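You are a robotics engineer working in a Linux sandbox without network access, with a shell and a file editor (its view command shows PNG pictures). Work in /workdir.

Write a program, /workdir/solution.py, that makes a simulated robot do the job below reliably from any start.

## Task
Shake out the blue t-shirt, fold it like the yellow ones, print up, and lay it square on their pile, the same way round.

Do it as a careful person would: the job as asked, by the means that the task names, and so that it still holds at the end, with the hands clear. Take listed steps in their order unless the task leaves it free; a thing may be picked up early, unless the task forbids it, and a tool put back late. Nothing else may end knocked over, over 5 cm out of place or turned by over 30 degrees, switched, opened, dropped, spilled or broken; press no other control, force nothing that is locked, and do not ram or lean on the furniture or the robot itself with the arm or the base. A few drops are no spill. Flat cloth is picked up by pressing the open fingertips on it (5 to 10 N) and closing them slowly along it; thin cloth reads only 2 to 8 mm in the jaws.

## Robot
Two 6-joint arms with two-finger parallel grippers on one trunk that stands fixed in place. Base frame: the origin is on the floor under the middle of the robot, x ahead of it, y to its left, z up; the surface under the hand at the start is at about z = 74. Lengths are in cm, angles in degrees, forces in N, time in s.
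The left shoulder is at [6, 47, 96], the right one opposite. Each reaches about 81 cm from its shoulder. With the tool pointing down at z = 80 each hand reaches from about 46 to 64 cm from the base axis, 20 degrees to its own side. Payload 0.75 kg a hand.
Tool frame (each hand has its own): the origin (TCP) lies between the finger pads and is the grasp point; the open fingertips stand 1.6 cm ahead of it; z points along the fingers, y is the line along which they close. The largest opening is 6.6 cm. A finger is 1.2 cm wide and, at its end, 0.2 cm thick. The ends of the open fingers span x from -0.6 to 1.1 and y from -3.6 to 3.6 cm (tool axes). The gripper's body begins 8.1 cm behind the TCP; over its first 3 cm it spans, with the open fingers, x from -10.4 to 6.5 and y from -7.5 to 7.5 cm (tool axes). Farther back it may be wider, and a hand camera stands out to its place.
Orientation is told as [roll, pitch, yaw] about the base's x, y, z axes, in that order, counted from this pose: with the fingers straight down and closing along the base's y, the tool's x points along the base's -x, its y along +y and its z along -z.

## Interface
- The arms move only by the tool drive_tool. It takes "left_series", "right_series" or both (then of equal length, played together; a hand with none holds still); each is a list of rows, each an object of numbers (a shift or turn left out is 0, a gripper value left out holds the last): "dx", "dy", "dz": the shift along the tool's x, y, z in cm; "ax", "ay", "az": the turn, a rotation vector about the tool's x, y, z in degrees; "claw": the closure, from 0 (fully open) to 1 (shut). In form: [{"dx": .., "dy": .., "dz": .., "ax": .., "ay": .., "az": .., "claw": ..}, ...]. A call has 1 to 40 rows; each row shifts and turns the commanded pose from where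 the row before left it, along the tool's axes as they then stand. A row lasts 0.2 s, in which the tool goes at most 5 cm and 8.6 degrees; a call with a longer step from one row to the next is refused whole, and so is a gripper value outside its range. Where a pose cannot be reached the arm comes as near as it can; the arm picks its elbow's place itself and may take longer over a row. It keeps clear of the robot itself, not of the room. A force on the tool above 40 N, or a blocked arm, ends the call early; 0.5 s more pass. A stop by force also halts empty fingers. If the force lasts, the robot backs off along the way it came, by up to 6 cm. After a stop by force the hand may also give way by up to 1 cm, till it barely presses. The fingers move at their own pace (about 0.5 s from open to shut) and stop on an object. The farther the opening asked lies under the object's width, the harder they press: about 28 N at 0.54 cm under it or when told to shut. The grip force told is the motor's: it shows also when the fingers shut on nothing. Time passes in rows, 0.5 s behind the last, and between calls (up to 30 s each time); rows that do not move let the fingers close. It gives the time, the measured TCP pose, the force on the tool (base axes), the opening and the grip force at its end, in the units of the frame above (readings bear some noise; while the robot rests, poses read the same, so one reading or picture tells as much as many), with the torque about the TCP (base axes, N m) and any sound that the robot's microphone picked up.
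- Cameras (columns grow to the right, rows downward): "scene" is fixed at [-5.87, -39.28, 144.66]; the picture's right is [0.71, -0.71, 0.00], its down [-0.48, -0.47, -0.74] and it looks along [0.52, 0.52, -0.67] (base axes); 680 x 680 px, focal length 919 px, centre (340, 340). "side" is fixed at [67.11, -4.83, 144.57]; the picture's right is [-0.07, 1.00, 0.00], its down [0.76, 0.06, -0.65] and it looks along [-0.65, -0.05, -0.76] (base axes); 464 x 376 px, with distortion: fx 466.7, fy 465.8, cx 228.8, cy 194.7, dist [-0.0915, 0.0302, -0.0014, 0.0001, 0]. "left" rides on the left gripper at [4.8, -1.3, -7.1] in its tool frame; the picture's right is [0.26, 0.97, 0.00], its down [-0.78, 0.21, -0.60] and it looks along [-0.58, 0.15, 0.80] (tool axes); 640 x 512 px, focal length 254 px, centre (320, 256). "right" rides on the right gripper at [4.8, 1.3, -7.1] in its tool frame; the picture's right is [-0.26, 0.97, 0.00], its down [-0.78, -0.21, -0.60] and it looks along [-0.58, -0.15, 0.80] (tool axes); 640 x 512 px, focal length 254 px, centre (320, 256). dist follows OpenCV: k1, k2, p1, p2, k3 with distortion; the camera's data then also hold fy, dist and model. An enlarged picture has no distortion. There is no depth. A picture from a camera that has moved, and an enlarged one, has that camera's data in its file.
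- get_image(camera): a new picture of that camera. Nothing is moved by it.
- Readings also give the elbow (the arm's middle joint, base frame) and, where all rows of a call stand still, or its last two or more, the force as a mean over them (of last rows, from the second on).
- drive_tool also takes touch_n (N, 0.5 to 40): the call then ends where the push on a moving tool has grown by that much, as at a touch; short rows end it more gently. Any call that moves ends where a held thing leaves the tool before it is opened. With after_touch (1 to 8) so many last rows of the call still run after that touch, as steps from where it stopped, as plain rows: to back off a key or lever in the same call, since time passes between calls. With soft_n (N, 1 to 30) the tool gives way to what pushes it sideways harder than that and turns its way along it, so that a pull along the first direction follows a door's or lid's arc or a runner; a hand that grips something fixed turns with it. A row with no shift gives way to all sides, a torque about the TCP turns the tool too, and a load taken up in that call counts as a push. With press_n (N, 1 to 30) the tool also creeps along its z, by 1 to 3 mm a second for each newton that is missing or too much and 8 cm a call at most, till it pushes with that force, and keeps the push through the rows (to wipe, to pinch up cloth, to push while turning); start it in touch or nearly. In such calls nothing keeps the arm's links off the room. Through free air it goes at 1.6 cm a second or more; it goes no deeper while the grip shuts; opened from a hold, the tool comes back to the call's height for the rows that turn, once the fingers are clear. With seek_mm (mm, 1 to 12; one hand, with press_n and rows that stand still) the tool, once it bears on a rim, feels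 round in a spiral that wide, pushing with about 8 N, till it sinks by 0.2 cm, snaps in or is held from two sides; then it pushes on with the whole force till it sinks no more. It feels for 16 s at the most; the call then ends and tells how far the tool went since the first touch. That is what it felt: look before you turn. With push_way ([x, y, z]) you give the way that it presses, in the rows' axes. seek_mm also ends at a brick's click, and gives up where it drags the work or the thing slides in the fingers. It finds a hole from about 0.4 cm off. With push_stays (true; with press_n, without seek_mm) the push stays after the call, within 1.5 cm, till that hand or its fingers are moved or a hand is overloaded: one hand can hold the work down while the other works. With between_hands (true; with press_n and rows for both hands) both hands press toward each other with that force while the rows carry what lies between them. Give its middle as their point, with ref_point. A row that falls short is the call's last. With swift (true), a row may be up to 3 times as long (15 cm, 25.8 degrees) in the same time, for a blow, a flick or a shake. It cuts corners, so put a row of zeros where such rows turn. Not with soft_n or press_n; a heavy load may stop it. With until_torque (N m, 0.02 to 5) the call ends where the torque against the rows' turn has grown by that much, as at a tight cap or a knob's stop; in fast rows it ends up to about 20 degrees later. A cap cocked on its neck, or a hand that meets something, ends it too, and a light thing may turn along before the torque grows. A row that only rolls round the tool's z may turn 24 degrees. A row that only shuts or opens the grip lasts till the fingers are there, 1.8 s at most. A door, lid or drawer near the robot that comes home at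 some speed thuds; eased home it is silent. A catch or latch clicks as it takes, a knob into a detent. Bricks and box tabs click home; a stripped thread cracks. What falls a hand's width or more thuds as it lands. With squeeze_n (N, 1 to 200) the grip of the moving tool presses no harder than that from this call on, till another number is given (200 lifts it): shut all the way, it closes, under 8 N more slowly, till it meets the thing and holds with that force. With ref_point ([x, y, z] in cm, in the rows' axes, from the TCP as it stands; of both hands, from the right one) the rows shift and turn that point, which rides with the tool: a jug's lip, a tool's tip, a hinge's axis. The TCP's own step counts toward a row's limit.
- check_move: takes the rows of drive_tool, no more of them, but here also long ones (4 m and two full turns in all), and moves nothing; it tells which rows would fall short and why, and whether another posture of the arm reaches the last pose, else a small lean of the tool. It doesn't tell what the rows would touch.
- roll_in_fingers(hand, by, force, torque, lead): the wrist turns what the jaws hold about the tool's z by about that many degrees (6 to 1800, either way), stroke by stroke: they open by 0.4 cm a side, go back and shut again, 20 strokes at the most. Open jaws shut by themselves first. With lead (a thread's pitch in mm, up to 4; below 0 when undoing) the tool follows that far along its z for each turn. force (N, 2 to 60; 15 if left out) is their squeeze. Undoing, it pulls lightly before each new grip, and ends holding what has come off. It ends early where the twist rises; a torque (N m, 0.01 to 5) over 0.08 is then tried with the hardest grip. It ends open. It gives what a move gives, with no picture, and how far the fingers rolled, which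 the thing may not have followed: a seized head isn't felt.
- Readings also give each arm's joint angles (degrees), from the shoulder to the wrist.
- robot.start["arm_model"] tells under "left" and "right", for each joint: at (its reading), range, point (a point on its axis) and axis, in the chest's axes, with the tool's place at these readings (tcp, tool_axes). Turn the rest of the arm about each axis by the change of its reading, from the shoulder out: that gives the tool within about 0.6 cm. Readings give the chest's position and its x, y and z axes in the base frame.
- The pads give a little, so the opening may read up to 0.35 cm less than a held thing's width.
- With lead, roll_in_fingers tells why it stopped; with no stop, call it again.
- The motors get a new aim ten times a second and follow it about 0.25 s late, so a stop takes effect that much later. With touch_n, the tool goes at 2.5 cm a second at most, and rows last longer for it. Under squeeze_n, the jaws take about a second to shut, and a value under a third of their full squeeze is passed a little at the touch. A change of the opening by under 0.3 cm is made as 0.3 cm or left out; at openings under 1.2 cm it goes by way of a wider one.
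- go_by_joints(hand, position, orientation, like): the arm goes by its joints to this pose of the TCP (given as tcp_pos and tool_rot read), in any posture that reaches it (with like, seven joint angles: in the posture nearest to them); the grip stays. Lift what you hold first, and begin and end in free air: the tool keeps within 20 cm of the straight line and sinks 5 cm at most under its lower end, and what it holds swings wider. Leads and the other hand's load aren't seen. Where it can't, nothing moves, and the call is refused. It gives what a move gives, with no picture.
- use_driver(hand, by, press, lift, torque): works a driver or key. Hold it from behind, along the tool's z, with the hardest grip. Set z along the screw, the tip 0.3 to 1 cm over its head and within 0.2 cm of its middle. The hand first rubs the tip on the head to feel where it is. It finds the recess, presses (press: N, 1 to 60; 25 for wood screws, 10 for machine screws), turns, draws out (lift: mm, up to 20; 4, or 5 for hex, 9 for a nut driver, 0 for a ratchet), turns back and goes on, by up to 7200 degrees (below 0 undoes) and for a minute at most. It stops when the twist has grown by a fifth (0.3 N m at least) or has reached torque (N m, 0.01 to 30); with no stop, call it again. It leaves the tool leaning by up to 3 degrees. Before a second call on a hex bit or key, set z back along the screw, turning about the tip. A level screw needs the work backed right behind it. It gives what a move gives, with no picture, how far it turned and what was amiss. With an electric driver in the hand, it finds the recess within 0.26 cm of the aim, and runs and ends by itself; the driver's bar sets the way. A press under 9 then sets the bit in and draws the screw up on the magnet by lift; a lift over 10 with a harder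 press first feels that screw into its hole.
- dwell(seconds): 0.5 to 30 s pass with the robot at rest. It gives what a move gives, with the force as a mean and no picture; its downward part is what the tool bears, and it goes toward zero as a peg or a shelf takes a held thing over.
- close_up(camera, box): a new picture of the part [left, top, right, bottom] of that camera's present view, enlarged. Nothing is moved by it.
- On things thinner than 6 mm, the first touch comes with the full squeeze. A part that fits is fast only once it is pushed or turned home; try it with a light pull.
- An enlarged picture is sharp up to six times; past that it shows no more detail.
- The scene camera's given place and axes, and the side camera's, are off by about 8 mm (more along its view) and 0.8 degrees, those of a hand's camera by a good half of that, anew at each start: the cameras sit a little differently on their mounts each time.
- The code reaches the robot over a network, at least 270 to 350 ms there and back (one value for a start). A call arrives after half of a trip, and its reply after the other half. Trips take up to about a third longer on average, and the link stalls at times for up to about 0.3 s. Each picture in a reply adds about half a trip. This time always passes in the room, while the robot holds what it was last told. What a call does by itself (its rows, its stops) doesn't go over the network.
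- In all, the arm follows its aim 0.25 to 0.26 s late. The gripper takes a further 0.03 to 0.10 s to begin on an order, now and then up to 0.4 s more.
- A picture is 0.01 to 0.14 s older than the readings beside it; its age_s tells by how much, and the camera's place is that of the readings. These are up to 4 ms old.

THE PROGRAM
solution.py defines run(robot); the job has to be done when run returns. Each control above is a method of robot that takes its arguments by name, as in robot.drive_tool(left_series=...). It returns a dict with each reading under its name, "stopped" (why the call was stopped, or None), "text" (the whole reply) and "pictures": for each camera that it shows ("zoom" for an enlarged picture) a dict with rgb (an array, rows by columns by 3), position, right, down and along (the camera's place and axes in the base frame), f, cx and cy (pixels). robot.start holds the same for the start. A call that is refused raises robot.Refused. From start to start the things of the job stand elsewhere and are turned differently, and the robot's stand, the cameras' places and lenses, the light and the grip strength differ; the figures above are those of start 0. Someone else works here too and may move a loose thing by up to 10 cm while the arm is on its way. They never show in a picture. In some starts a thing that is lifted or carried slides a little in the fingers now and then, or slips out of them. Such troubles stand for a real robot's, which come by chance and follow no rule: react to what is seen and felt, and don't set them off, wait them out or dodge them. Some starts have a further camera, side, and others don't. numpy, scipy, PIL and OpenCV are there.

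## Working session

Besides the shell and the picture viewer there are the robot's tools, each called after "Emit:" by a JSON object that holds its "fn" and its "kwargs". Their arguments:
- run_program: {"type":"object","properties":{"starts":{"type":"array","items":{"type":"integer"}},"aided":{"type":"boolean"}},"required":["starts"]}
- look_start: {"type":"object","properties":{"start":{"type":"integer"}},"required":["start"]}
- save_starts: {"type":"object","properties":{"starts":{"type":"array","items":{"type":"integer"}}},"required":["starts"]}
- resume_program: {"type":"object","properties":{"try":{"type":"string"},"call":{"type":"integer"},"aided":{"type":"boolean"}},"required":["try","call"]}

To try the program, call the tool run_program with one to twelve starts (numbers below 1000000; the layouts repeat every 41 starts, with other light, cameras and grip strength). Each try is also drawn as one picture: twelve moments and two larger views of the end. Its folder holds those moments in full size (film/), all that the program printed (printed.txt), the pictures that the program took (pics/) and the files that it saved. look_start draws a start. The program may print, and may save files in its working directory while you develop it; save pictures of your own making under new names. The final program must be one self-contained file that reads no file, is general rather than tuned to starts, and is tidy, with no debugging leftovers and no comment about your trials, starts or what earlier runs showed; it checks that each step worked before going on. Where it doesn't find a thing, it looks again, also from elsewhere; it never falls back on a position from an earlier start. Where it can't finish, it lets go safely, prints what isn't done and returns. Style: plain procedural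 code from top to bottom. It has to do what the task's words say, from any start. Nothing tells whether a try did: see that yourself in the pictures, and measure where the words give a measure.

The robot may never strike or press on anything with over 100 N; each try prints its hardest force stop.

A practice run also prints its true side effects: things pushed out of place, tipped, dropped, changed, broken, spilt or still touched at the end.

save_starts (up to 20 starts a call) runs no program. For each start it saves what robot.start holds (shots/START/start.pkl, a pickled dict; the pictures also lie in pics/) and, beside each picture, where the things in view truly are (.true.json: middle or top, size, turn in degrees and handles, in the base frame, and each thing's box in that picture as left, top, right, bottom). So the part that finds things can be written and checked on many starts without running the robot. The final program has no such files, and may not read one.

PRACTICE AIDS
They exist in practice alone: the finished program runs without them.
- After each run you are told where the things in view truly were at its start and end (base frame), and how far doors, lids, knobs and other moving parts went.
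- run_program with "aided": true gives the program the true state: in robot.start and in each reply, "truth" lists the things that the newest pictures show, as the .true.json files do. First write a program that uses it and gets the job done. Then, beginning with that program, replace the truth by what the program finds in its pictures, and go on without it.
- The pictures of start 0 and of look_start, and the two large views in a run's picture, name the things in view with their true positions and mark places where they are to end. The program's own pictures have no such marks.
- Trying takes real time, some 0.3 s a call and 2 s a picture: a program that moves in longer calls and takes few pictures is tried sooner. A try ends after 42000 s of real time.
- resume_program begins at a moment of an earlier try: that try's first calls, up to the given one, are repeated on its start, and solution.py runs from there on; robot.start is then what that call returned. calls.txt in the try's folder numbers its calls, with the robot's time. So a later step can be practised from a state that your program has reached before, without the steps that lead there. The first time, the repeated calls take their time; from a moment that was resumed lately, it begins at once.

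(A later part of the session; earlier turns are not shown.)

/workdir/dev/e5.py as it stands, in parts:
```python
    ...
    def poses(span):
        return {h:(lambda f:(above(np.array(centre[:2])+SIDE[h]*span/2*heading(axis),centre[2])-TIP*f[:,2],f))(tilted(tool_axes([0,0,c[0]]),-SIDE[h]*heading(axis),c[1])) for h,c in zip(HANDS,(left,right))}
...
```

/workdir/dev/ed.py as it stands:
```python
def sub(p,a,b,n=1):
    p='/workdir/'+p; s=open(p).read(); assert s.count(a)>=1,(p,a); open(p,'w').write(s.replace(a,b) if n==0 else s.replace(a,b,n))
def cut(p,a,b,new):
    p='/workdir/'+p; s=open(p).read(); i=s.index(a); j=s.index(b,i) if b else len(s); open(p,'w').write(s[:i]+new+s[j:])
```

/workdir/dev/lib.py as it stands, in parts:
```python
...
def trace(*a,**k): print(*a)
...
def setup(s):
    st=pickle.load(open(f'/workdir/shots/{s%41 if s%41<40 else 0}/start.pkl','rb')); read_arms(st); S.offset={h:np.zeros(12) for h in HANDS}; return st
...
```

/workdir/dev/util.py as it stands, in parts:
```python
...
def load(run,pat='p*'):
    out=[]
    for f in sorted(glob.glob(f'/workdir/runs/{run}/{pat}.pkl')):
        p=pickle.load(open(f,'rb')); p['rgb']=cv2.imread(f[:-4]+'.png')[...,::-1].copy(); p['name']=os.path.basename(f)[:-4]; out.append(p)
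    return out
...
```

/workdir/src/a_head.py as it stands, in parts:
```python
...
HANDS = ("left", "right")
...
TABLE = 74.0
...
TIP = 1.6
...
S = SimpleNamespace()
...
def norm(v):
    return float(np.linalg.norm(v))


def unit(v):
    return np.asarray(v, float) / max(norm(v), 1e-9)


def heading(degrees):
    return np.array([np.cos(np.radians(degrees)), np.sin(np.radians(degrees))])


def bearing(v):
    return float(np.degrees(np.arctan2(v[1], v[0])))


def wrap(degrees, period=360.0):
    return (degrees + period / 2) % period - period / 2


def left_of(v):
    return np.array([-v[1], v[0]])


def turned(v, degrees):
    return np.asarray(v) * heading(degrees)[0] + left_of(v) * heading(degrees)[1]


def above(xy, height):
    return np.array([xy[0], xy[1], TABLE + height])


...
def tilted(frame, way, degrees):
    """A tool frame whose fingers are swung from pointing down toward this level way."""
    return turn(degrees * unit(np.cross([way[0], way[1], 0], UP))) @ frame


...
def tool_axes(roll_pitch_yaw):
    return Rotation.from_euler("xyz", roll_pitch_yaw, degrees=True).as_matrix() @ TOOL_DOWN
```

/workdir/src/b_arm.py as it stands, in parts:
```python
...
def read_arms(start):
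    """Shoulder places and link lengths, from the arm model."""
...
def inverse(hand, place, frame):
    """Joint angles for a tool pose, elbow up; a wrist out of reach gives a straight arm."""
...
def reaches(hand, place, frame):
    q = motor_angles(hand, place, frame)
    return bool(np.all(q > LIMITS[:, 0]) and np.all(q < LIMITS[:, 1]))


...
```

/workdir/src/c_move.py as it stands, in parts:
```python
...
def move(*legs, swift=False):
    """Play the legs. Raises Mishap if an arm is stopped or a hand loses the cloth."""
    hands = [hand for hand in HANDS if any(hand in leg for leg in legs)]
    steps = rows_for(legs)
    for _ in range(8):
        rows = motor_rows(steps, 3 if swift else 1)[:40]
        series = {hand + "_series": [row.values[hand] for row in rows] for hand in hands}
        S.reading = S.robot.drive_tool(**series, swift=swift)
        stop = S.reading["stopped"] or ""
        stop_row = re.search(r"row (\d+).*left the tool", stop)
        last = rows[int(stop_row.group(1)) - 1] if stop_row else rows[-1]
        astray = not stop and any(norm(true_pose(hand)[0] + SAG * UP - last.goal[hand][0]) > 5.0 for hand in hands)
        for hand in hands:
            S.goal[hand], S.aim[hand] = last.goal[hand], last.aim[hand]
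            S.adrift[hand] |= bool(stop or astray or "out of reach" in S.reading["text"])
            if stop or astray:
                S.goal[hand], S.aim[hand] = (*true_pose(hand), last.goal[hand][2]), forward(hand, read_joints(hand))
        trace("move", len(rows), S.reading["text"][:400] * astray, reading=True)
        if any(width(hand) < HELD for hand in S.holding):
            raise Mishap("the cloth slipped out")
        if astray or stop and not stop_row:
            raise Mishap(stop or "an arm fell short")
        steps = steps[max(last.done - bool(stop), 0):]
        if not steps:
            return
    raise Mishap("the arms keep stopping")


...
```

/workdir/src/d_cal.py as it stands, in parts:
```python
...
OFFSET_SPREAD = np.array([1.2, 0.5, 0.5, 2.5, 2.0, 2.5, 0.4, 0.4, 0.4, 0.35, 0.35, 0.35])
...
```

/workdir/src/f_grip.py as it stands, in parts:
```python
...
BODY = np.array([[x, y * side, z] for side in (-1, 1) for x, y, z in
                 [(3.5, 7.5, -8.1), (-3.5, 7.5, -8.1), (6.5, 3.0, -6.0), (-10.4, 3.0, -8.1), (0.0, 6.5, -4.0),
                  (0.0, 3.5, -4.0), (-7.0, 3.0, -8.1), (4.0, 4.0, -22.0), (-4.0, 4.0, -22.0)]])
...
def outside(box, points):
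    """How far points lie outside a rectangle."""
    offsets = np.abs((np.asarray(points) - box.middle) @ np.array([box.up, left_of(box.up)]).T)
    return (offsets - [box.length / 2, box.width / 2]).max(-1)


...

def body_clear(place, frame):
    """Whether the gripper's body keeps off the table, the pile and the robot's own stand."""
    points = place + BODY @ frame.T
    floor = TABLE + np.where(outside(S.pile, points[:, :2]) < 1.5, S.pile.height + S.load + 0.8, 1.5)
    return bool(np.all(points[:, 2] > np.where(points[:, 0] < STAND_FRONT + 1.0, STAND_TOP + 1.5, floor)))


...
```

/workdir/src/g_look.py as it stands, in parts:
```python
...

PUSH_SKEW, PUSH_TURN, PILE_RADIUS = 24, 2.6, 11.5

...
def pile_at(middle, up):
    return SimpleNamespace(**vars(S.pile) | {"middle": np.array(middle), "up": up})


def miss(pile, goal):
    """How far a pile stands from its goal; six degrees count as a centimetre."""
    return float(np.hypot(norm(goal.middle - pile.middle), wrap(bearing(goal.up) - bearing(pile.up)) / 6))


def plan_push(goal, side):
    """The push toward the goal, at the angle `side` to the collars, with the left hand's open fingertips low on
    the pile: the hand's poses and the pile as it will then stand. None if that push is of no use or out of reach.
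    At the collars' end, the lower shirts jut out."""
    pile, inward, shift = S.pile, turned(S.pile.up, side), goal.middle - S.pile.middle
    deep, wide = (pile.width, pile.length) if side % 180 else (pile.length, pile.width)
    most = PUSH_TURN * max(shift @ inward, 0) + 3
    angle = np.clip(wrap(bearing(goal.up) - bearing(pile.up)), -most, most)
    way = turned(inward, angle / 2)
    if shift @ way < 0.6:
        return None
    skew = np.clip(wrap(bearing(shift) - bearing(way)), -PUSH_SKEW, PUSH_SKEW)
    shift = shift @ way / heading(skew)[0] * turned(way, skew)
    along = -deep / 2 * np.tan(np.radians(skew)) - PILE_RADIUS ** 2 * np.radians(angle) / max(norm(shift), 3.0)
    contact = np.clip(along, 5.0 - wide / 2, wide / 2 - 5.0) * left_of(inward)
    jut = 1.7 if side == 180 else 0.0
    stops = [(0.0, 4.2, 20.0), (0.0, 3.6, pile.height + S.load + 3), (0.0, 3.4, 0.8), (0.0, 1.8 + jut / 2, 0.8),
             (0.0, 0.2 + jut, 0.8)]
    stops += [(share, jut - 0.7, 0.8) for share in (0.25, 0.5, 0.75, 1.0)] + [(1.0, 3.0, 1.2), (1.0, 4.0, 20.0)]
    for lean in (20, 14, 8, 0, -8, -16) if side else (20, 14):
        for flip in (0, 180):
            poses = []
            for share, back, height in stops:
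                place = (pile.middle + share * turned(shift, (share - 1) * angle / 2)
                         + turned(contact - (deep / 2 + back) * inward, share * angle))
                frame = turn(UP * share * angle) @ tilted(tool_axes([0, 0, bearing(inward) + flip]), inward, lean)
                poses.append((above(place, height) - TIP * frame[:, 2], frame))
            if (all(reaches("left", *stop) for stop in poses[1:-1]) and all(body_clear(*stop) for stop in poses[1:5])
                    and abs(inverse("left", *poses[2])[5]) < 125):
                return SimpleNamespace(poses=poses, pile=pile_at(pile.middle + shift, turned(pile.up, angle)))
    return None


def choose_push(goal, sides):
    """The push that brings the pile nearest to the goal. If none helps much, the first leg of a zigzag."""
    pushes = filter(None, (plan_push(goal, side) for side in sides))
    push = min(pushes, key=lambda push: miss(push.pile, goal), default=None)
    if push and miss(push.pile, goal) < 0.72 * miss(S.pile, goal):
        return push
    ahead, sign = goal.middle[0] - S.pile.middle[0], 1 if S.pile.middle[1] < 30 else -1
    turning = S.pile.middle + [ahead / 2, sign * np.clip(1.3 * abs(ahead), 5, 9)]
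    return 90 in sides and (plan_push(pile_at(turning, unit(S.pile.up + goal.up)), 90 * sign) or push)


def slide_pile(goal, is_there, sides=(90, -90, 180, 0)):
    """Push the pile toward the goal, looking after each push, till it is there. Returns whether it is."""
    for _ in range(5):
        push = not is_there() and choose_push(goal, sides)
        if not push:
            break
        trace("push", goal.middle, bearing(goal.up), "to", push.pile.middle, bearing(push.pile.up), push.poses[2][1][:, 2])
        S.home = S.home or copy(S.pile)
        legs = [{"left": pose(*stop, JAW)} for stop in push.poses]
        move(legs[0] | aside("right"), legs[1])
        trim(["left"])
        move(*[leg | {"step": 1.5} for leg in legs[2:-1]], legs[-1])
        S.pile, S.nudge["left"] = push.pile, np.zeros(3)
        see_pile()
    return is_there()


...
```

```bash
cd /workdir; cp -r src old/src_019; PYTHONPATH=/workdir/dev python3 - <<'E'
from ed import *
sub('src/f_grip.py','''def body_clear(place, frame):
    """Whether the gripper's body keeps off the table, the pile and the robot's own stand."""
    points = place + BODY @ frame.T
    floor = TABLE + np.where(outside(S.pile, points[:, :2]) < 1.5, S.pile.height + S.load + 0.8, 1.5)
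''','''def body_clear(place, frame, pile=None):
    """Whether the gripper's body keeps off the table, the pile and the robot's own stand."""
    points, pile = place + BODY @ frame.T, pile or S.pile
    floor = TABLE + np.where(outside(pile, points[:, :2]) < 1.5, pile.height + S.load + 0.8, 1.5)
''')
sub('src/g_look.py','PUSH_SKEW, PUSH_TURN, PILE_RADIUS = 24, 2.6, 11.5','PUSH_SKEW, PUSH_HOLD, PUSH_TURN, PILE_RADIUS = 24, 0.6, 2.6, 11.5')
sub('src/g_look.py','''def plan_push(goal, side):''','''def plan_push(pile, goal, side):''')
sub('src/g_look.py','''    At the collars' end, the lower shirts jut out."""
    pile, inward, shift = S.pile, turned(S.pile.up, side), goal.middle - S.pile.middle
''','''    The pile follows only a part of a sideways motion. At the collars' end, the lower shirts jut out."""
    inward, shift = turned(pile.up, side), goal.middle - pile.middle
''')
sub('src/g_look.py','''    skew = np.clip(wrap(bearing(shift) - bearing(way)), -PUSH_SKEW, PUSH_SKEW)
    shift = shift @ way / heading(skew)[0] * turned(way, skew)
    along = -deep / 2 * np.tan(np.radians(skew)) - PILE_RADIUS ** 2 * np.radians(angle) / max(norm(shift), 3.0)
''','''    skew = np.clip(wrap(bearing(shift) - bearing(way)) / PUSH_HOLD, -PUSH_SKEW, PUSH_SKEW)
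    shift, followed = (shift @ way / heading(by)[0] * turned(way, by) for by in (skew, PUSH_HOLD * skew))
    along = -deep / 2 * np.tan(np.radians(skew)) - PILE_RADIUS ** 2 * np.radians(angle) / max(norm(shift), 3.0)
''')
sub('src/g_look.py','''all(body_clear(*stop) for stop in poses[1:5])''','''all(body_clear(*stop, pile) for stop in poses[1:5])''')
sub('src/g_look.py','pile=pile_at(pile.middle + shift, turned(pile.up, angle)))','pile=pile_at(pile.middle + followed, turned(pile.up, angle)))')
cut('src/g_look.py','def choose_push','def slide_pile','''def best_push(pile, goal, sides, count):
    """The first of at most so many pushes that bring the pile nearest to the goal, and the miss that is left,
    with something added for each push. The push is None if none is worth while."""
    options = [(miss(pile, goal), None)]
    for push in filter(None, (plan_push(pile, goal, side) for side in sides if count and miss(pile, goal) > 0.8)):
        options.append((0.5 + best_push(push.pile, goal, sides, count - 1)[0], push))
    return min(options, key=lambda option: option[0])


def choose_push(goal, sides):
    """The next push toward the goal. If none helps much, the first leg of a zigzag."""
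    left, push = best_push(S.pile, goal, sides, 3)
    if left < 0.75 * miss(S.pile, goal) or 90 not in sides:
        return push
    ahead, sign = goal.middle[0] - S.pile.middle[0], 1 if S.pile.middle[1] < 30 else -1
    turning = S.pile.middle + [ahead / 2, sign * np.clip(1.3 * abs(ahead), 5, 9)]
    return plan_push(S.pile, pile_at(turning, unit(S.pile.up + goal.up)), 90 * sign) or push


''')
E
cat > dev/t49.py <<'E'
# put-back under the measured push errors
import sys,glob,json,pickle,os,numpy as np
g={}
for f in sorted(glob.glob(f'/workdir/{sys.argv[1]}/[a-y]_*.py')): exec(open(f).read(),g)
globals().update(g); g['trace']=lambda *a,**k:None
read_arms(pickle.load(open('/workdir/shots/0/start.pkl','rb'))); rng=np.random.default_rng(0)
homes=[]
for s in range(40):
    th=[t for f in glob.glob(f'/workdir/shots/{s}/pics/*true.json') for t in json.load(open(f))['things'] if 'yellow' in t['name'] and t['foot_top_z'][1]>77]
    if th: homes.append((np.array(th[0]['centre'][:2])+[.5,0],th[0]['yaw']+90))
new='PUSH_HOLD' in g; out=[]
for c,a in homes:
  row=[]
  for rep in range(int(sys.argv[2])):
    S.offset={h:np.r_[rng.normal(size=6)*OFFSET_SPREAD[:6],np.zeros(6)] for h in HANDS}; S.nudge={h:np.zeros(3) for h in HANDS}; S.load=3.0
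    P=lambda m,a:SimpleNamespace(middle=np.array(m,float),up=heading(a),length=22.2,width=18.8,height=4.0)
    S.pile=P([40.3+rng.normal()*.6,21.7+rng.normal()*1.2],-3+2*rng.normal()); S.home=P(c+rng.normal(size=2)*float(sys.argv[3]),a); seq=''
    for n in range(int(os.environ.get('N',5))):
        if miss(S.pile,S.home)<float(os.environ.get('TOL',2.7)): break
        p=choose_push(S.home,(90,-90,180,0))
        if not p: seq+='x'; break
        d=p.pile.middle-S.pile.middle; t=wrap(bearing(p.pile.up)-bearing(S.pile.up)); side=round(wrap(bearing(d)-bearing(S.pile.up)-t/2)/90)%4
        w=turned(S.pile.up,90*side+t/2); al,lat=d@w,d@left_of(w)/(0.58 if new else 1); k={0:.3,1:.6,2:.4,3:.35 if lat>0 else .7}[side]
        S.pile=P(S.pile.middle+(al+.35+.45*rng.normal())*w+(k*lat+.4*rng.normal())*left_of(w),bearing(S.pile.up)+t-.5*lat+2.3*rng.normal()); seq+='FLBR'[side]
    row.append('%s %.1f'%(seq,miss(S.pile,S.home))); out.append((len(seq),miss(S.pile,S.home),norm(S.pile.middle-S.home.middle)))
  if os.environ.get('V'): print(c,a,row)
out=np.array(out); print('pushes %.2f max %d  miss mean %.2f  >2.7: %.3f  dist>4.2: %.3f max %.1f'%(out[:,0].mean(),out[:,0].max(),out[:,1].mean(),(out[:,1]>2.7).mean(),(out[:,2]>4.2).mean(),out[:,2].max()))
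E
cd dev; (V=1 timeout 500 python3 t49.py old/src_019 4 0.5 > /tmp/a0.txt 2>&1 & V=1 timeout 500 python3 t49.py src 4 0.5 > /tmp/a1.txt 2>&1; wait); paste /tmp/a0.txt /tmp/a1.txt | tr -d "'" | awk -F'\t' '{printf "%-75s %s\n",$1,$2}' | cut -c1-190
```

```text
[45.8 36.2] 14.0 [LRL 2.0, LF 2.1, LRLF 0.6, LRL 2.6]                       [45.8 36.2] 14.0 [LRF 0.5, LR 2.5, LRRL 2.4, LRRL 1.2]
[46.7 25.4] -9.0 [LF 0.6, LF 0.6, LLRF 0.9, LLRF 0.6]                       [46.7 25.4] -9.0 [LRF 0.2, LF 0.6, LF 0.9, LRF 0.4]
[41.4 21.7] 10.0 [L 1.8,  2.3,  1.7,  2.6]                                  [41.4 21.7] 10.0 [ 1.8, LR 1.0,  1.7,  2.6]
[45.7 22.2] 21.0 [LR 1.3, LR 1.0, LR 1.2, RLR 1.6]                          [45.7 22.2] 21.0 [LR 1.0, LR 0.5, LR 0.7, LR 0.4]
[42.  29.5] -25.0 [L 0.3, L 1.2, L 0.4, L 0.7]                              [42.  29.5] -25.0 [L 0.3, L 0.4, L 1.8, L 0.9]
[46.6 32.7] -9.0 [LRL 1.2, L 1.4, L 1.9, LRL 1.5]                           [46.6 32.7] -9.0 [L 1.5, L 1.5, LRL 1.4, L 1.2]
[45.9 25.1] 1.0 [LF 1.6, LLR 2.6, LF 0.8, LLRF 1.3]                         [45.9 25.1] 1.0 [LR 2.4, LF 1.0, LF 1.4, LRF 1.0]
[46.7 35.4] -9.0 [LRL 1.1, L 1.6, L 1.8, L 2.2]                             [46.7 35.4] -9.0 [L 1.1, LRFL 0.7, L 1.0, L 1.7]
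[41.6 32. ] 2.0 [L 1.2, L 1.2, L 1.1, L 1.2]                                [41.6 32. ] 2.0 [L 0.8, L 0.8, L 1.0, L 0.3]
[46.5 33.5] -14.0 [L 2.3, L 2.4, L 1.8, L 1.7]                              [46.5 33.5] -14.0 [L 2.3, L 1.1, L 1.8, L 1.5]
[41.2 26.5] -10.0 [L 0.8, L 0.8, L 0.9, L 0.9]                              [41.2 26.5] -10.0 [L 0.7, L 0.2, L 0.2, L 1.0]
[45.9 30.3] 6.0 [LF 0.8, LF 1.0, LF 1.5, LF 1.4]                            [45.9 30.3] 6.0 [LRLF 0.4, LF 0.5, LF 0.8, LF 0.3]
[46.5 22.5] -10.0 [LRLRF 1.7, LRF 0.1, LRF 0.9, LRF 1.9]                    [46.5 22.5] -10.0 [LR 1.6, F 0.7, LR 2.2, LRLRF 0.8]
[46.1 32. ] 4.0 [LF 0.8, LRL 1.5, L 1.8, L 2.5]                             [46.1 32. ] 4.0 [LF 1.1, LF 0.8, LF 0.4, L 2.4]
[46.4 33.5] 24.0 [LRLF 1.7, LRLF 1.3, LRL 2.3, LRLF 1.0]                    [46.4 33.5] 24.0 [LRF 0.7, LRF 0.7, LRF 1.1, LRF 0.6]
[46.  21.5] -6.0 [LRF 0.9, LR 2.6, LRF 0.9, LRF 0.6]                        [46.  21.5] -6.0 [LRF 0.4, LRF 1.3, LR 2.0, LR 2.4]
[41.4 22.2] 16.0 [LR 0.6, LR 0.6, R 2.3, x 4.0]                             [41.4 22.2] 16.0 [LR 0.5, LR 0.7, LR 0.9, LR 1.1]
[46.2 29.7] 15.0 [LLRF 0.8, LRLF 0.3, LLRF 0.2, LLR 2.1]                    [46.2 29.7] 15.0 [LRL 2.7, LLR 1.4, LLRLF 0.7, LRF 0.7]
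[46.4 31.1] 12.0 [LF 0.8, LRLF 0.5, LRL 2.4, L 2.2]                         [46.4 31.1] 12.0 [LF 1.6, LRF 1.1, LRLF 0.7, LRF 0.5]
[46.5 35.1] 20.0 [LF 0.3, LRLF 1.1, LRLF 0.9, LRLF 1.2]                     [46.5 35.1] 20.0 [LRF 0.9, LRF 0.7, LRF 0.9, LRF 1.3]
[41.3 30.6] 11.0 [L 1.2, L 0.6, L 0.5, L 0.8]                               [41.3 30.6] 11.0 [L 1.2, L 0.7, L 0.7, L 1.0]
[45.9 32.9] -2.0 [LF 0.5, L 2.7, LRL 1.4, L 2.3]                            [45.9 32.9] -2.0 [L 2.0, LRL 2.0, L 1.2, L 1.6]
[45.9 38. ] 1.0 [L 1.9, LRL 2.7, L 2.7, L 2.5]                              [45.9 38. ] 1.0 [L 1.0, L 1.8, L 1.0, L 0.9]
[41.6 32.7] -3.0 [L 1.0, L 1.2, L 0.9, L 0.7]                               [41.6 32.7] -3.0 [L 0.9, L 0.4, L 1.0, L 0.7]
[46.3 18.7] 6.0 [LRF 0.6, LRF 1.1, RLR 1.4, RLRF 1.0]                       [46.3 18.7] 6.0 [RLR 1.7, RLR 1.5, RF 0.4, LR 1.0]
[41.4 17. ] 3.0 [R 2.2, R 1.6, R 0.9, R 0.6]                                [41.4 17. ] 3.0 [R 1.1, R 2.2, R 1.5, R 0.6]
[40.9 28.8] 2.0 [L 1.3, L 1.0, L 0.4, L 0.9]                                [40.9 28.8] 2.0 [L 0.5, L 0.6, L 1.2, L 0.7]
[41.5 33.1] -14.0 [L 0.7, L 0.9, L 0.3, L 1.3]                              [41.5 33.1] -14.0 [L 0.4, L 0.5, L 1.1, L 0.4]
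[46.2 37.4] 9.0 [LRLF 0.1, LRL 0.9, LF 0.7, LF 0.7]                         [46.2 37.4] 9.0 [LRF 0.4, L 2.5, L 2.6, L 2.3]
[41.4 31.6] -6.0 [L 0.2, L 1.3, L 0.2, L 0.8]                               [41.4 31.6] -6.0 [L 1.0, L 0.5, L 0.5, L 0.7]
[46.2 30.6] 15.0 [LRLF 0.4, LLRF 0.3, LLR 2.4, LRL 2.7]                     [46.2 30.6] 15.0 [LRF 0.5, LF 0.8, L 2.6, LRF 1.1]
[40.7 30.8] 10.0 [L 0.2, L 0.9, L 0.7, L 0.8]                               [40.7 30.8] 10.0 [L 0.4, L 0.5, L 0.9, L 1.6]
[47.1 35.3] -26.0 [L 1.5, L 1.1, L 1.5, L 2.2]                              [47.1 35.3] -26.0 [L 0.2, L 0.6, L 0.8, L 1.1]
[45.9 36.3] 26.0 [LF 1.3, LRF 0.9, LRLF 1.1, LRLRL 4.0]                     [45.9 36.3] 26.0 [LRF 0.9, LRF 1.1, LRF 0.5, LRF 0.8]
[40.9 27. ] -4.0 [L 0.5, L 1.1, L 0.2, L 0.6]                               [40.9 27. ] -4.0 [L 0.7, L 0.5, L 0.9, L 0.7]
[46.3 24.7] 35.0 [LR 1.4, LF 2.2, LLR 1.6, LF 2.1]                          [46.3 24.7] 35.0 [LR 0.8, LRF 1.5, LRF 0.8, LLR 0.8]
[41.5 34.1] -3.0 [L 0.8, L 0.5, L 0.5, L 1.3]                               [41.5 34.1] -3.0 [L 0.4, L 1.2, L 0.8, L 0.4]
[45.9 28.5] 3.0 [LF 0.9, LLR 2.1, LLRF 0.9, LLR 1.7]                        [45.9 28.5] 3.0 [LRF 1.0, LF 0.5, LLR 2.4, LRF 0.9]
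[45.8 25.7] 14.0 [LLR 2.3, LLRF 0.4, LLR 2.3, LLR 1.6]                      [45.8 25.7] 14.0 [LLR 2.0, LRF 1.0, LRF 1.0, LLR 2.3]
pushes 2.01 max 5  miss mean 1.28  >2.7: 0.013  dist>4.2: 0.000 max 4.0     pushes 1.84 max 5  miss mean 1.06  >2.7: 0.000  dist>4.2: 0.000 max 2.6
```

```bash
cd /workdir/dev; cat > t50.py <<'E'
from lib import *
setup(0); S.nudge={h:np.zeros(3) for h in HANDS}; S.load=3.0
P=lambda m,a:SimpleNamespace(middle=np.array(m,float),up=heading(a),length=22.2,width=18.8,height=4.0)
for side,d in((0,5),(90,10),(-90,6),(180,3)):
    print('side',side)
    for x in range(50,38,-2):
        row=''
        for a in(-15,-3,12,27):
            for y in range(36,16,-3):
                S.pile=P((x,y),a); p=plan_push(S.pile,P(S.pile.middle+d*heading(a+side),a),side); row+='#' if p else '.'
            row+='  '
        print(x,row)
# why
S.pile=P((40.3,21.7),-3)
for lean in (32,26,20,14,8,0):
  for flip in(0,180):
    f=tilted(tool_axes([0,0,-3+flip]),heading(-3),lean); o=[]
    for back,h in((3.6,10),(3.4,.8),(.2,.8),(-5,.8)):
        p=above(S.pile.middle-(11.1+back)*heading(-3),h)-TIP*f[:,2]; o.append((reaches('left',p,f),body_clear(p,f)))
        if h==.8 and back>3: q=inverse('left',p,f); B=p+BODY@f.T
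    print(lean,flip,o,q.round(), B[B[:,0]<19].round(1).tolist())
E
python3 t50.py
```

```text
side 0
50 .######  #######  #######  #######  
48 ..#####  #######  #######  #######  
46 ...####  .######  #######  #######  
44 ...####  .######  #######  #######  
42 ....###  .######  #######  #######  
40 .......  .......  .......  .......  
side 90
50 ######.  ####...  ###....  #......  
48 ######.  #####..  ###....  ##.....  
46 #######  ######.  ####...  ###....  
44 #######  ######.  #####..  ####...  
42 #######  #######  ######.  #####..  
40 #######  #######  ######.  #####..  
side -90
50 #######  #######  #######  #######  
48 #######  #######  #######  #######  
46 #######  #######  #######  #######  
44 #######  #######  #######  #######  
42 #######  #######  #######  #######  
40 #######  #######  #######  #######  
side 180
50 .......  .......  #......  ####...  
48 ##.....  ##.....  ####...  ######.  
46 ###....  ####...  ######.  #######  
44 #####..  ######.  #######  #######  
42 ######.  #######  #######  #######  
40 #######  #######  #######  #######  
32 0 [(True, True), (True, False), (True, True), (True, False)] [ 71.  21. 141. -83.  30. 146.] [[17.3, 15.4, 81.2], [16.1, 20.0, 77.8], [9.7, 19.3, 92.7], [16.5, 18.9, 96.9], [18.1, 30.4, 81.2], [16.5, 26.0, 77.8], [10.2, 27.3, 92.7], [16.9, 26.9, 96.9]]
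32 180 [(True, True), (True, False), (True, False), (True, False)] [ 71.  21. 141. -83.  30. -34.] [[18.1, 30.4, 81.2], [12.0, 26.2, 77.5], [14.9, 26.0, 79.3], [16.9, 26.9, 96.9], [10.2, 27.3, 92.7], [17.3, 15.4, 81.2], [11.7, 20.2, 77.5], [14.6, 20.0, 79.3], [16.5, 18.9, 96.9], [9.7, 19.3, 92.7]]
26 0 [(True, True), (True, False), (True, True), (True, False)] [ 67.  19. 140. -71.  25. 131.] [[18.0, 15.4, 82.0], [16.5, 19.9, 78.8], [11.7, 19.2, 94.3], [18.9, 18.8, 97.8], [18.8, 30.3, 82.0], [16.8, 25.9, 78.8], [12.1, 27.2, 94.3]]
26 180 [(True, True), (True, False), (True, False), (True, False)] [ 67.  19. 140. -71.  25. -49.] [[18.8, 30.3, 82.0], [12.4, 26.2, 79.0], [15.4, 26.0, 80.4], [12.1, 27.2, 94.3], [18.0, 15.4, 82.0], [12.1, 20.2, 79.0], [15.1, 20.0, 80.4], [18.9, 18.8, 97.8], [11.7, 19.2, 94.3]]
20 0 [(True, True), (True, False), (True, True), (True, False)] [ 63.  18. 138. -54.  22. 110.] [[18.8, 15.3, 82.7], [17.0, 19.9, 79.7], [13.8, 19.1, 95.6], [17.3, 25.9, 79.7], [14.2, 27.1, 95.6]]
20 180 [(True, True), (True, False), (True, False), (True, False)] [ 63.  18. 138. -54.  22. -70.] [[12.9, 26.1, 80.4], [16.1, 26.0, 81.5], [14.2, 27.1, 95.6], [18.8, 15.3, 82.7], [12.6, 20.1, 80.4], [15.8, 20.0, 81.5], [13.8, 19.1, 95.6]]
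14 0 [(True, True), (True, False), (True, True), (True, False)] [ 59.  18. 136. -33.  22.  86.] [[17.5, 19.9, 80.6], [16.0, 19.0, 96.7], [17.8, 25.9, 80.6], [16.5, 27.0, 96.7]]
14 180 [(True, True), (True, False), (True, False), (True, False)] [ 59.  18. 136. -33.  22. -94.] [[13.6, 26.1, 81.7], [16.9, 25.9, 82.5], [16.5, 27.0, 96.7], [13.2, 20.1, 81.7], [16.5, 19.9, 82.5], [16.0, 19.0, 96.7]]
8 0 [(True, True), (True, False), (True, False), (True, False)] [ 55.  19. 133. -15.  24.  66.] [[18.2, 19.9, 81.4], [18.4, 18.8, 97.6], [18.5, 25.8, 81.4], [18.8, 26.8, 97.6]]
8 180 [(True, True), (True, False), (True, False), (True, False)] [  55.   19.  133.  -15.   24. -114.] [[14.3, 26.1, 83.0], [17.7, 25.9, 83.4], [18.8, 26.8, 97.6], [14.0, 20.1, 83.0], [17.4, 19.9, 83.4], [18.4, 18.8, 97.6]]
0 0 [(True, True), (True, True), (True, False), (True, False)] [ 51.  20. 129.   0.  31.  48.] []
0 180 [(True, True), (True, False), (True, False), (True, False)] [  51.   20.  129.    0.   31. -132.] [[15.6, 26.0, 84.5], [19.0, 25.8, 84.5], [15.3, 20.0, 84.5], [18.7, 19.8, 84.5]]
```

```bash
cd /workdir; PYTHONPATH=/workdir/dev python3 - <<'E'
from ed import *
sub('src/g_look.py','''    for _ in range(5):
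        push = not is_there()''','''    for _ in range(8):
        push = not is_there()''')
E
cd dev; (N=8 V=1 timeout 550 python3 t49.py old/src_019 4 4 > /tmp/a0.txt 2>&1 & N=8 V=1 timeout 550 python3 t49.py src 4 4 > /tmp/a1.txt 2>&1; wait); tail -1 /tmp/a0.txt; tail -1 /tmp/a1.txt; grep -E " ([3-9]|1[0-9])\.[0-9]'" /tmp/a1.txt
```

```text
pushes 1.92 max 5  miss mean 1.58  >2.7: 0.032  dist>4.2: 0.032 max 11.8
pushes 2.01 max 8  miss mean 1.11  >2.7: 0.013  dist>4.2: 0.006 max 7.3
[46.5 22.5] -10.0 ['L 1.7', 'L 1.6', 'Rx 3.9', 'LRF 0.3']
[46.3 18.7] 6.0 ['LR 2.0', 'L 1.3', 'R 0.3', 'Rx 7.4']
```

```bash
cd /workdir/dev; cat > t51.py <<'E'
import glob,re,sys,numpy as np
num=lambda s:[float(x) for x in re.findall(r'-?\d+\.?\d*',s)]
for b in sys.argv[1:]:
  for d in sorted(glob.glob(f'/workdir/runs/{b}_*')):
    t=open(d+'/trace.txt').read()
    if '\ntop ' not in t or '\nlay ' not in t: continue
    i=t.index('\ntop '); j=t.rindex('\nlay ',0,i); pre,post=t[:j],t[j:i]; top=num(t[i:].split('\n')[1])
    H=lambda s:[num(l) for l in s.split('\n') if re.match(r'      [lr] goal',l)]
    h=H(pre)[-2:]+H(post)[:6]; o=''
    for k in range(0,8,2):
        l,r=h[k],h[k+1]; o+=' | e %+.1f dz %+.1f F %+3.0f w %.2f %.2f'%(l[4]-r[4],l[5]-r[5],r[8]-l[8],l[10],r[10]) if k<4 else ' | e %+.1f F %+3.0f'%(l[4]-r[4],r[8]-l[8])
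    lie=[l for l in pre.split('\n') if l.startswith('lie')][-1]; hv=num(lie)[3:6]; pin=num([l for l in pre.split('\n') if l.startswith('pinch')][-1])
    print(d[14:].replace('start','').ljust(8),'hv %.1f %.1f L %.1f sp %.1f st %.1f'%(*hv,pin[1]-pin[5],num(post.split('\n')[1])[1]),o,'| W %.1f R %.1f L %.1f cr %.1f'%(top[6],top[1],top[3],top[-1]))
E
python3 t51.py 015 016 017 019
```

```text
015_102  hv 9.0 8.9 L 43.4 sp 9.2 st 23.8  | e -1.0 dz -0.4 F  +4 w 0.83 0.42 | e -0.9 dz +0.5 F  -5 w 0.39 0.39 | e +0.3 F +20 | e -0.1 F +12 | W 20.7 R -10.1 L 10.8 cr 3.0
015_111  hv 9.2 8.0 L 43.4 sp 9.2 st 23.3  | e -1.4 dz -0.7 F  -3 w 0.68 0.73 | e -1.0 dz +0.4 F  -8 w 0.65 0.68 | e -0.2 F +22 | e -0.1 F +15 | W 20.5 R -11.0 L 9.8 cr 2.6
015_113  hv 9.3 7.7 L 43.4 sp 9.2 st 21.5  | e -1.0 dz -0.6 F  +7 w 0.68 0.70 | e -0.7 dz +1.1 F  -6 w 0.65 0.68 | e +0.0 F +21 | e -0.2 F +13 | W 19.5 R -9.4 L 10.2 cr 2.2
015_137  hv 7.2 7.8 L 43.3 sp 9.2 st 23.2  | e -1.2 dz -0.7 F  +8 w 0.73 0.76 | e -1.0 dz +1.1 F  -6 w 0.69 0.69 | e -0.1 F +25 | e -0.3 F +15 | W 18.7 R -9.3 L 9.5 cr 4.8
015_142  hv 9.0 7.6 L 43.5 sp 9.2 st 22.6  | e -1.3 dz -0.6 F  +0 w 0.72 0.74 | e -0.9 dz +0.6 F  -5 w 0.70 0.67 | e -0.2 F +20 | e -0.3 F +14 | W 19.5 R -10.2 L 9.6 cr 2.4
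015_73   hv 7.3 7.2 L 43.8 sp 9.2 st 23.6  | e -1.1 dz -0.2 F  -5 w 0.87 0.66 | e -0.5 dz +1.1 F -11 w 0.55 0.64 | e +0.3 F +18 | e -0.3 F  +6 | W 21.6 R -10.2 L 11.7 cr 2.0
015_74   hv 7.7 7.8 L 43.5 sp 9.2 st 23.3  | e -1.2 dz -0.8 F  +3 w 0.67 0.70 | e -1.2 dz +0.9 F  -6 w 0.64 0.67 | e -0.1 F +26 | e -0.1 F +18 | W 19.7 R -10.6 L 9.4 cr 3.0
015_75   hv 9.1 7.4 L 43.2 sp 9.2 st 23.1  | e -1.0 dz -0.7 F  +2 w 0.67 0.78 | e -1.1 dz +0.6 F  -6 w 0.63 0.70 | e -0.2 F +22 | e -0.2 F +16 | W 21.3 R -11.2 L 10.4 cr 2.0
015_76   hv 9.0 7.8 L 43.4 sp 9.2 st 25.4  | e -1.0 dz -0.7 F  -6 w 0.68 0.90 | e -1.3 dz +1.1 F  -6 w 0.65 0.74 | e -0.4 F +22 | e -0.4 F +17 | W 20.1 R -11.3 L 9.2 cr 2.4
015_78   hv 8.9 8.9 L 43.0 sp 9.2 st 23.4  | e -1.0 dz -0.1 F  +0 w 0.67 0.78 | e -1.3 dz +1.1 F  -5 w 0.64 0.72 | e -0.3 F +29 | e -0.3 F +21 | W 19.9 R -10.6 L 9.7 cr 3.9
015_79   hv 7.7 7.3 L 43.1 sp 9.2 st 24.4  | e -1.0 dz -0.6 F  -4 w 0.67 0.64 | e -0.8 dz +0.8 F  -8 w 0.64 0.62 | e +0.4 F +14 | e -0.1 F  +6 | W 18.9 R -9.0 L 10.3 cr 2.3
015_80   hv 8.2 8.0 L 43.5 sp 9.2 st 23.0  | e -0.9 dz -0.6 F  +3 w 0.65 0.61 | e -1.1 dz +1.1 F  -7 w 0.61 0.50 | e -0.4 F +22 | e -0.3 F +17 | W 19.0 R -10.6 L 8.8 cr 1.9
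016_82   hv 8.2 8.7 L 43.2 sp 9.2 st 23.1  | e -1.2 dz -0.5 F  -0 w 0.64 0.74 | e -1.1 dz +0.8 F  -9 w 0.61 0.70 | e -0.1 F +18 | e -0.1 F +14 | W 19.2 R -8.3 L 11.1 cr 2.7
016_83   hv 8.7 8.7 L 43.2 sp 9.2 st 23.1  | e -0.7 dz -0.7 F  -6 w 0.72 0.62 | e -0.8 dz +0.8 F  -9 w 0.70 0.55 | e +0.1 F +21 | e -0.1 F +12 | W 20.7 R -10.9 L 10.3 cr 2.4
016_84   hv 8.2 8.2 L 43.6 sp 9.2 st 23.3  | e -1.1 dz -0.5 F  -2 w 0.61 0.67 | e -0.6 dz +0.8 F  -9 w 0.61 0.64 | e +0.3 F +18 | e -0.1 F  +8 | W 20.6 R -11.8 L 9.6 cr 2.7
016_86   hv 8.9 7.2 L 43.5 sp 9.2 st 23.3  | e -1.1 dz -0.3 F  -0 w 0.68 0.44 | e -0.9 dz +0.9 F  -6 w 0.64 0.44 | e +0.1 F +16 | e -0.2 F +13 | W 19.9 R -11.2 L 9.1 cr 3.3
016_87   hv 8.8 7.6 L 43.6 sp 9.2 st 23.2  | e -1.0 dz -0.5 F  +0 w 0.75 0.82 | e -0.7 dz +1.0 F -10 w 0.72 0.75 | e +0.1 F +18 | e -0.1 F  +5 | W 21.1 R -10.5 L 11.0 cr 2.0
016_88   hv 7.8 8.2 L 43.2 sp 9.2 st 22.7  | e -1.1 dz -0.8 F  -3 w 0.70 0.70 | e -0.7 dz +0.9 F  -9 w 0.66 0.68 | e +0.2 F +16 | e +0.0 F  +9 | W 19.9 R -9.7 L 10.5 cr 2.4
016_89   hv 8.4 8.7 L 43.5 sp 9.2 st 23.2  | e -1.2 dz -0.6 F  -4 w 0.76 0.70 | e -0.7 dz +0.8 F  -8 w 0.72 0.63 | e -0.2 F +18 | e +0.0 F +12 | W 19.8 R -10.1 L 9.9 cr 2.4
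016_90   hv 7.7 8.5 L 43.3 sp 9.2 st 23.1  | e -0.8 dz -0.5 F  +0 w 0.76 0.70 | e -0.2 dz +0.6 F  -6 w 0.72 0.68 | e +0.4 F +18 | e +0.0 F +11 | W 19.7 R -10.3 L 9.7 cr 2.0
016_92   hv 8.5 8.9 L 43.3 sp 9.2 st 21.4  | e -1.0 dz -0.6 F  -2 w 0.64 0.74 | e -0.6 dz +0.8 F  -9 w 0.64 0.68 | e +0.1 F +21 | e -0.1 F  +9 | W 19.8 R -9.8 L 10.4 cr 2.6
016_93   hv 8.8 7.7 L 43.5 sp 9.2 st 23.1  | e -1.1 dz -0.8 F  -1 w 0.65 0.61 | e -0.6 dz +0.3 F  -5 w 0.65 0.58 | e +0.1 F +20 | e -0.2 F  +9 | W 20.2 R -11.2 L 9.3 cr 2.2
016_94   hv 8.7 7.5 L 43.4 sp 9.2 st 23.0  | e -1.2 dz -0.6 F  -5 w 0.65 0.65 | e -1.1 dz +0.8 F  -8 w 0.65 0.61 | e -0.1 F +18 | e -0.2 F +14 | W 19.6 R -11.2 L 9.2 cr 2.5
017_100  hv 9.0 8.6 L 43.5 sp 9.2 st 22.8  | e -1.0 dz -0.3 F  -2 w 0.62 0.66 | e -0.9 dz +1.0 F  -5 w 0.59 0.62 | e -0.1 F +22 | e -0.2 F +16 | W 20.9 R -10.3 L 11.0 cr 2.4
017_103  hv 8.5 8.0 L 43.3 sp 9.2 st 23.2  | e -1.0 dz -0.3 F  -5 w 0.65 0.81 | e -0.5 dz +1.0 F  -9 w 0.62 0.70 | e +0.2 F +18 | e -0.0 F +11 | W 21.4 R -12.7 L 9.4 cr 2.2
017_104  hv 9.5 8.1 L 43.6 sp 9.2 st 23.2  | e -0.9 dz -0.3 F  -2 w 0.71 0.71 | e -0.9 dz +0.8 F  -5 w 0.70 0.65 | e -0.1 F +23 | e -0.2 F +16 | W 21.1 R -11.0 L 10.4 cr 2.6
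017_105  hv 7.7 8.6 L 43.3 sp 9.2 st 23.1  | e -0.9 dz -0.6 F  +1 w 0.67 0.67 | e -0.6 dz +0.5 F  -4 w 0.67 0.61 | e +0.4 F +19 | e +0.0 F +10 | W 21.0 R -10.3 L 11.2 cr 2.7
017_106  hv 8.4 8.4 L 43.2 sp 9.2 st 23.4  | e -1.2 dz -0.1 F  -3 w 0.59 0.66 | e -0.7 dz +1.1 F -10 w 0.59 0.63 | e +0.0 F +18 | e +0.0 F +12 | W 22.0 R -11.4 L 11.4 cr 5.0
017_107  hv 7.8 7.7 L 42.9 sp 9.1 st 23.1  | e -0.9 dz -0.5 F  +1 w 0.77 0.48 | e -0.8 dz +0.4 F  -7 w 0.71 0.46 | e +0.2 F +17 | e -0.3 F  +1 | W 18.8 R -9.1 L 9.8 cr 2.1
017_108  hv 8.2 8.7 L 43.5 sp 9.2 st 23.2  | e -1.2 dz -0.2 F  -3 w 0.72 0.65 | e -0.8 dz +0.9 F  -9 w 0.68 0.61 | e +0.0 F +18 | e -0.1 F +12 | W 21.1 R -11.8 L 9.9 cr 3.1
017_95   hv 9.0 8.6 L 43.1 sp 9.2 st 23.0  | e -1.5 dz -0.6 F  +0 w 0.67 0.62 | e -1.2 dz +0.7 F  -6 w 0.66 0.52 | e -0.3 F +18 | e -0.2 F +14 | W 20.9 R -10.0 L 11.3 cr 2.5
017_97   hv 8.5 7.5 L 42.7 sp 9.2 st 22.0  | e -1.1 dz -0.6 F  -2 w 0.86 0.65 | e -0.7 dz +0.9 F  -5 w 0.58 0.65 | e +0.2 F +16 | e +0.1 F +10 | W 20.3 R -9.9 L 10.7 cr 2.5
017_98   hv 9.2 7.8 L 43.5 sp 9.2 st 23.4  | e -1.1 dz -0.7 F  +4 w 0.79 0.66 | e -0.7 dz +0.7 F -10 w 0.79 0.63 | e +0.0 F +14 | e +0.0 F +10 | W 20.1 R -10.7 L 9.8 cr 2.6
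017_99   hv 8.3 9.6 L 42.9 sp 9.2 st 19.9  | e -1.0 dz -0.5 F  +2 w 0.70 0.74 | e -1.0 dz +1.1 F  -6 w 0.67 0.67 | e -0.2 F +13 | e -0.3 F  +9 | W 21.5 R -10.6 L 11.5 cr 2.5
019_110  hv 8.8 8.4 L 43.1 sp 9.2 st 23.0  | e -1.1 dz -0.6 F  -1 w 0.67 0.78 | e -1.4 dz +0.8 F  -2 w 0.64 0.71 | e -0.5 F +23 | e -0.3 F +19 | W 20.0 R -10.9 L 9.4 cr 2.8
019_112  hv 9.6 8.8 L 43.2 sp 9.2 st 23.2  | e -0.9 dz -0.5 F  -4 w 0.70 0.70 | e -1.4 dz +0.7 F  +1 w 0.67 0.67 | e -0.2 F  -1 | e -0.4 F  +6 | W 19.4 R -11.2 L 10.0 cr 3.0
019_114  hv 8.5 8.8 L 44.0 sp 9.2 st 23.9  | e -1.4 dz -0.1 F  -0 w 0.63 0.70 | e -0.9 dz +0.0 F  +3 w 0.59 0.66 | e +0.1 F +19 | e -0.1 F +15 | W 22.4 R -12.3 L 10.5 cr 2.4
019_115  hv 9.4 8.1 L 43.5 sp 9.2 st 23.0  | e -1.3 dz -0.3 F  -1 w 0.68 0.76 | e -1.3 dz +0.6 F  +2 w 0.68 0.68 | e -0.1 F  +2 | e -0.2 F  +8 | W 20.2 R -10.9 L 9.7 cr 2.2
019_116  hv 10.0 8.5 L 43.3 sp 9.2 st 22.1  | e -1.2 dz -0.5 F  -0 w 0.68 0.82 | e -1.3 dz +0.8 F  +2 w 0.67 0.74 | e -0.2 F +22 | e -0.2 F +14 | W 19.6 R -9.6 L 10.0 cr 4.1
019_117  hv 8.9 8.5 L 43.5 sp 9.2 st 23.2  | e -1.0 dz -0.7 F  +4 w 0.69 0.76 | e -1.2 dz +0.6 F  +4 w 0.67 0.69 | e -0.2 F  -1 | e -0.1 F  +4 | W 20.0 R -10.1 L 10.2 cr 2.2
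019_118  hv 9.3 9.2 L 43.2 sp 9.2 st 22.4  | e -1.5 dz -0.6 F  +2 w 0.72 0.65 | e -1.1 dz +0.6 F  -5 w 0.70 0.60 | e -0.2 F +15 | e -0.1 F +12 | W 20.4 R -11.2 L 9.6 cr 1.9
019_119  hv 9.1 9.2 L 43.8 sp 9.2 st 22.7  | e -1.0 dz -0.2 F  -5 w 0.67 0.70 | e -1.3 dz +0.8 F  +0 w 0.65 0.67 | e -0.4 F  -2 | e -0.4 F  +6 | W 19.7 R -10.8 L 10.2 cr 2.9
019_120  hv 9.2 8.5 L 43.7 sp 9.2 st 22.8  | e -1.1 dz -0.6 F  +2 w 0.62 0.70 | e -1.5 dz +0.9 F  +3 w 0.62 0.66 | e -0.2 F +21 | e -0.1 F +19 | W 19.0 R -10.1 L 9.3 cr 5.5
019_121  hv 9.1 8.6 L 43.5 sp 9.2 st 22.0  | e -1.1 dz -0.5 F  +4 w 0.67 0.67 | e -1.3 dz +0.8 F  +1 w 0.64 0.61 | e -0.2 F  -2 | e -0.4 F +10 | W 18.9 R -10.9 L 9.8 cr 3.0
019_123  hv 9.3 7.8 L 43.6 sp 9.2 st 22.1  | e -0.9 dz -0.6 F  +1 w 0.75 0.73 | e -1.1 dz +0.8 F  -1 w 0.66 0.68 | e -0.1 F +20 | e -0.2 F +12 | W 19.6 R -9.7 L 10.1 cr 1.9
019_124  hv 9.2 8.4 L 43.1 sp 9.2 st 22.8  | e -1.1 dz -0.5 F  +2 w 0.68 0.68 | e -1.1 dz +0.7 F  -2 w 0.68 0.64 | e +0.0 F  -3 | e -0.3 F  +7 | W 21.5 R -11.8 L 10.0 cr 2.3
```

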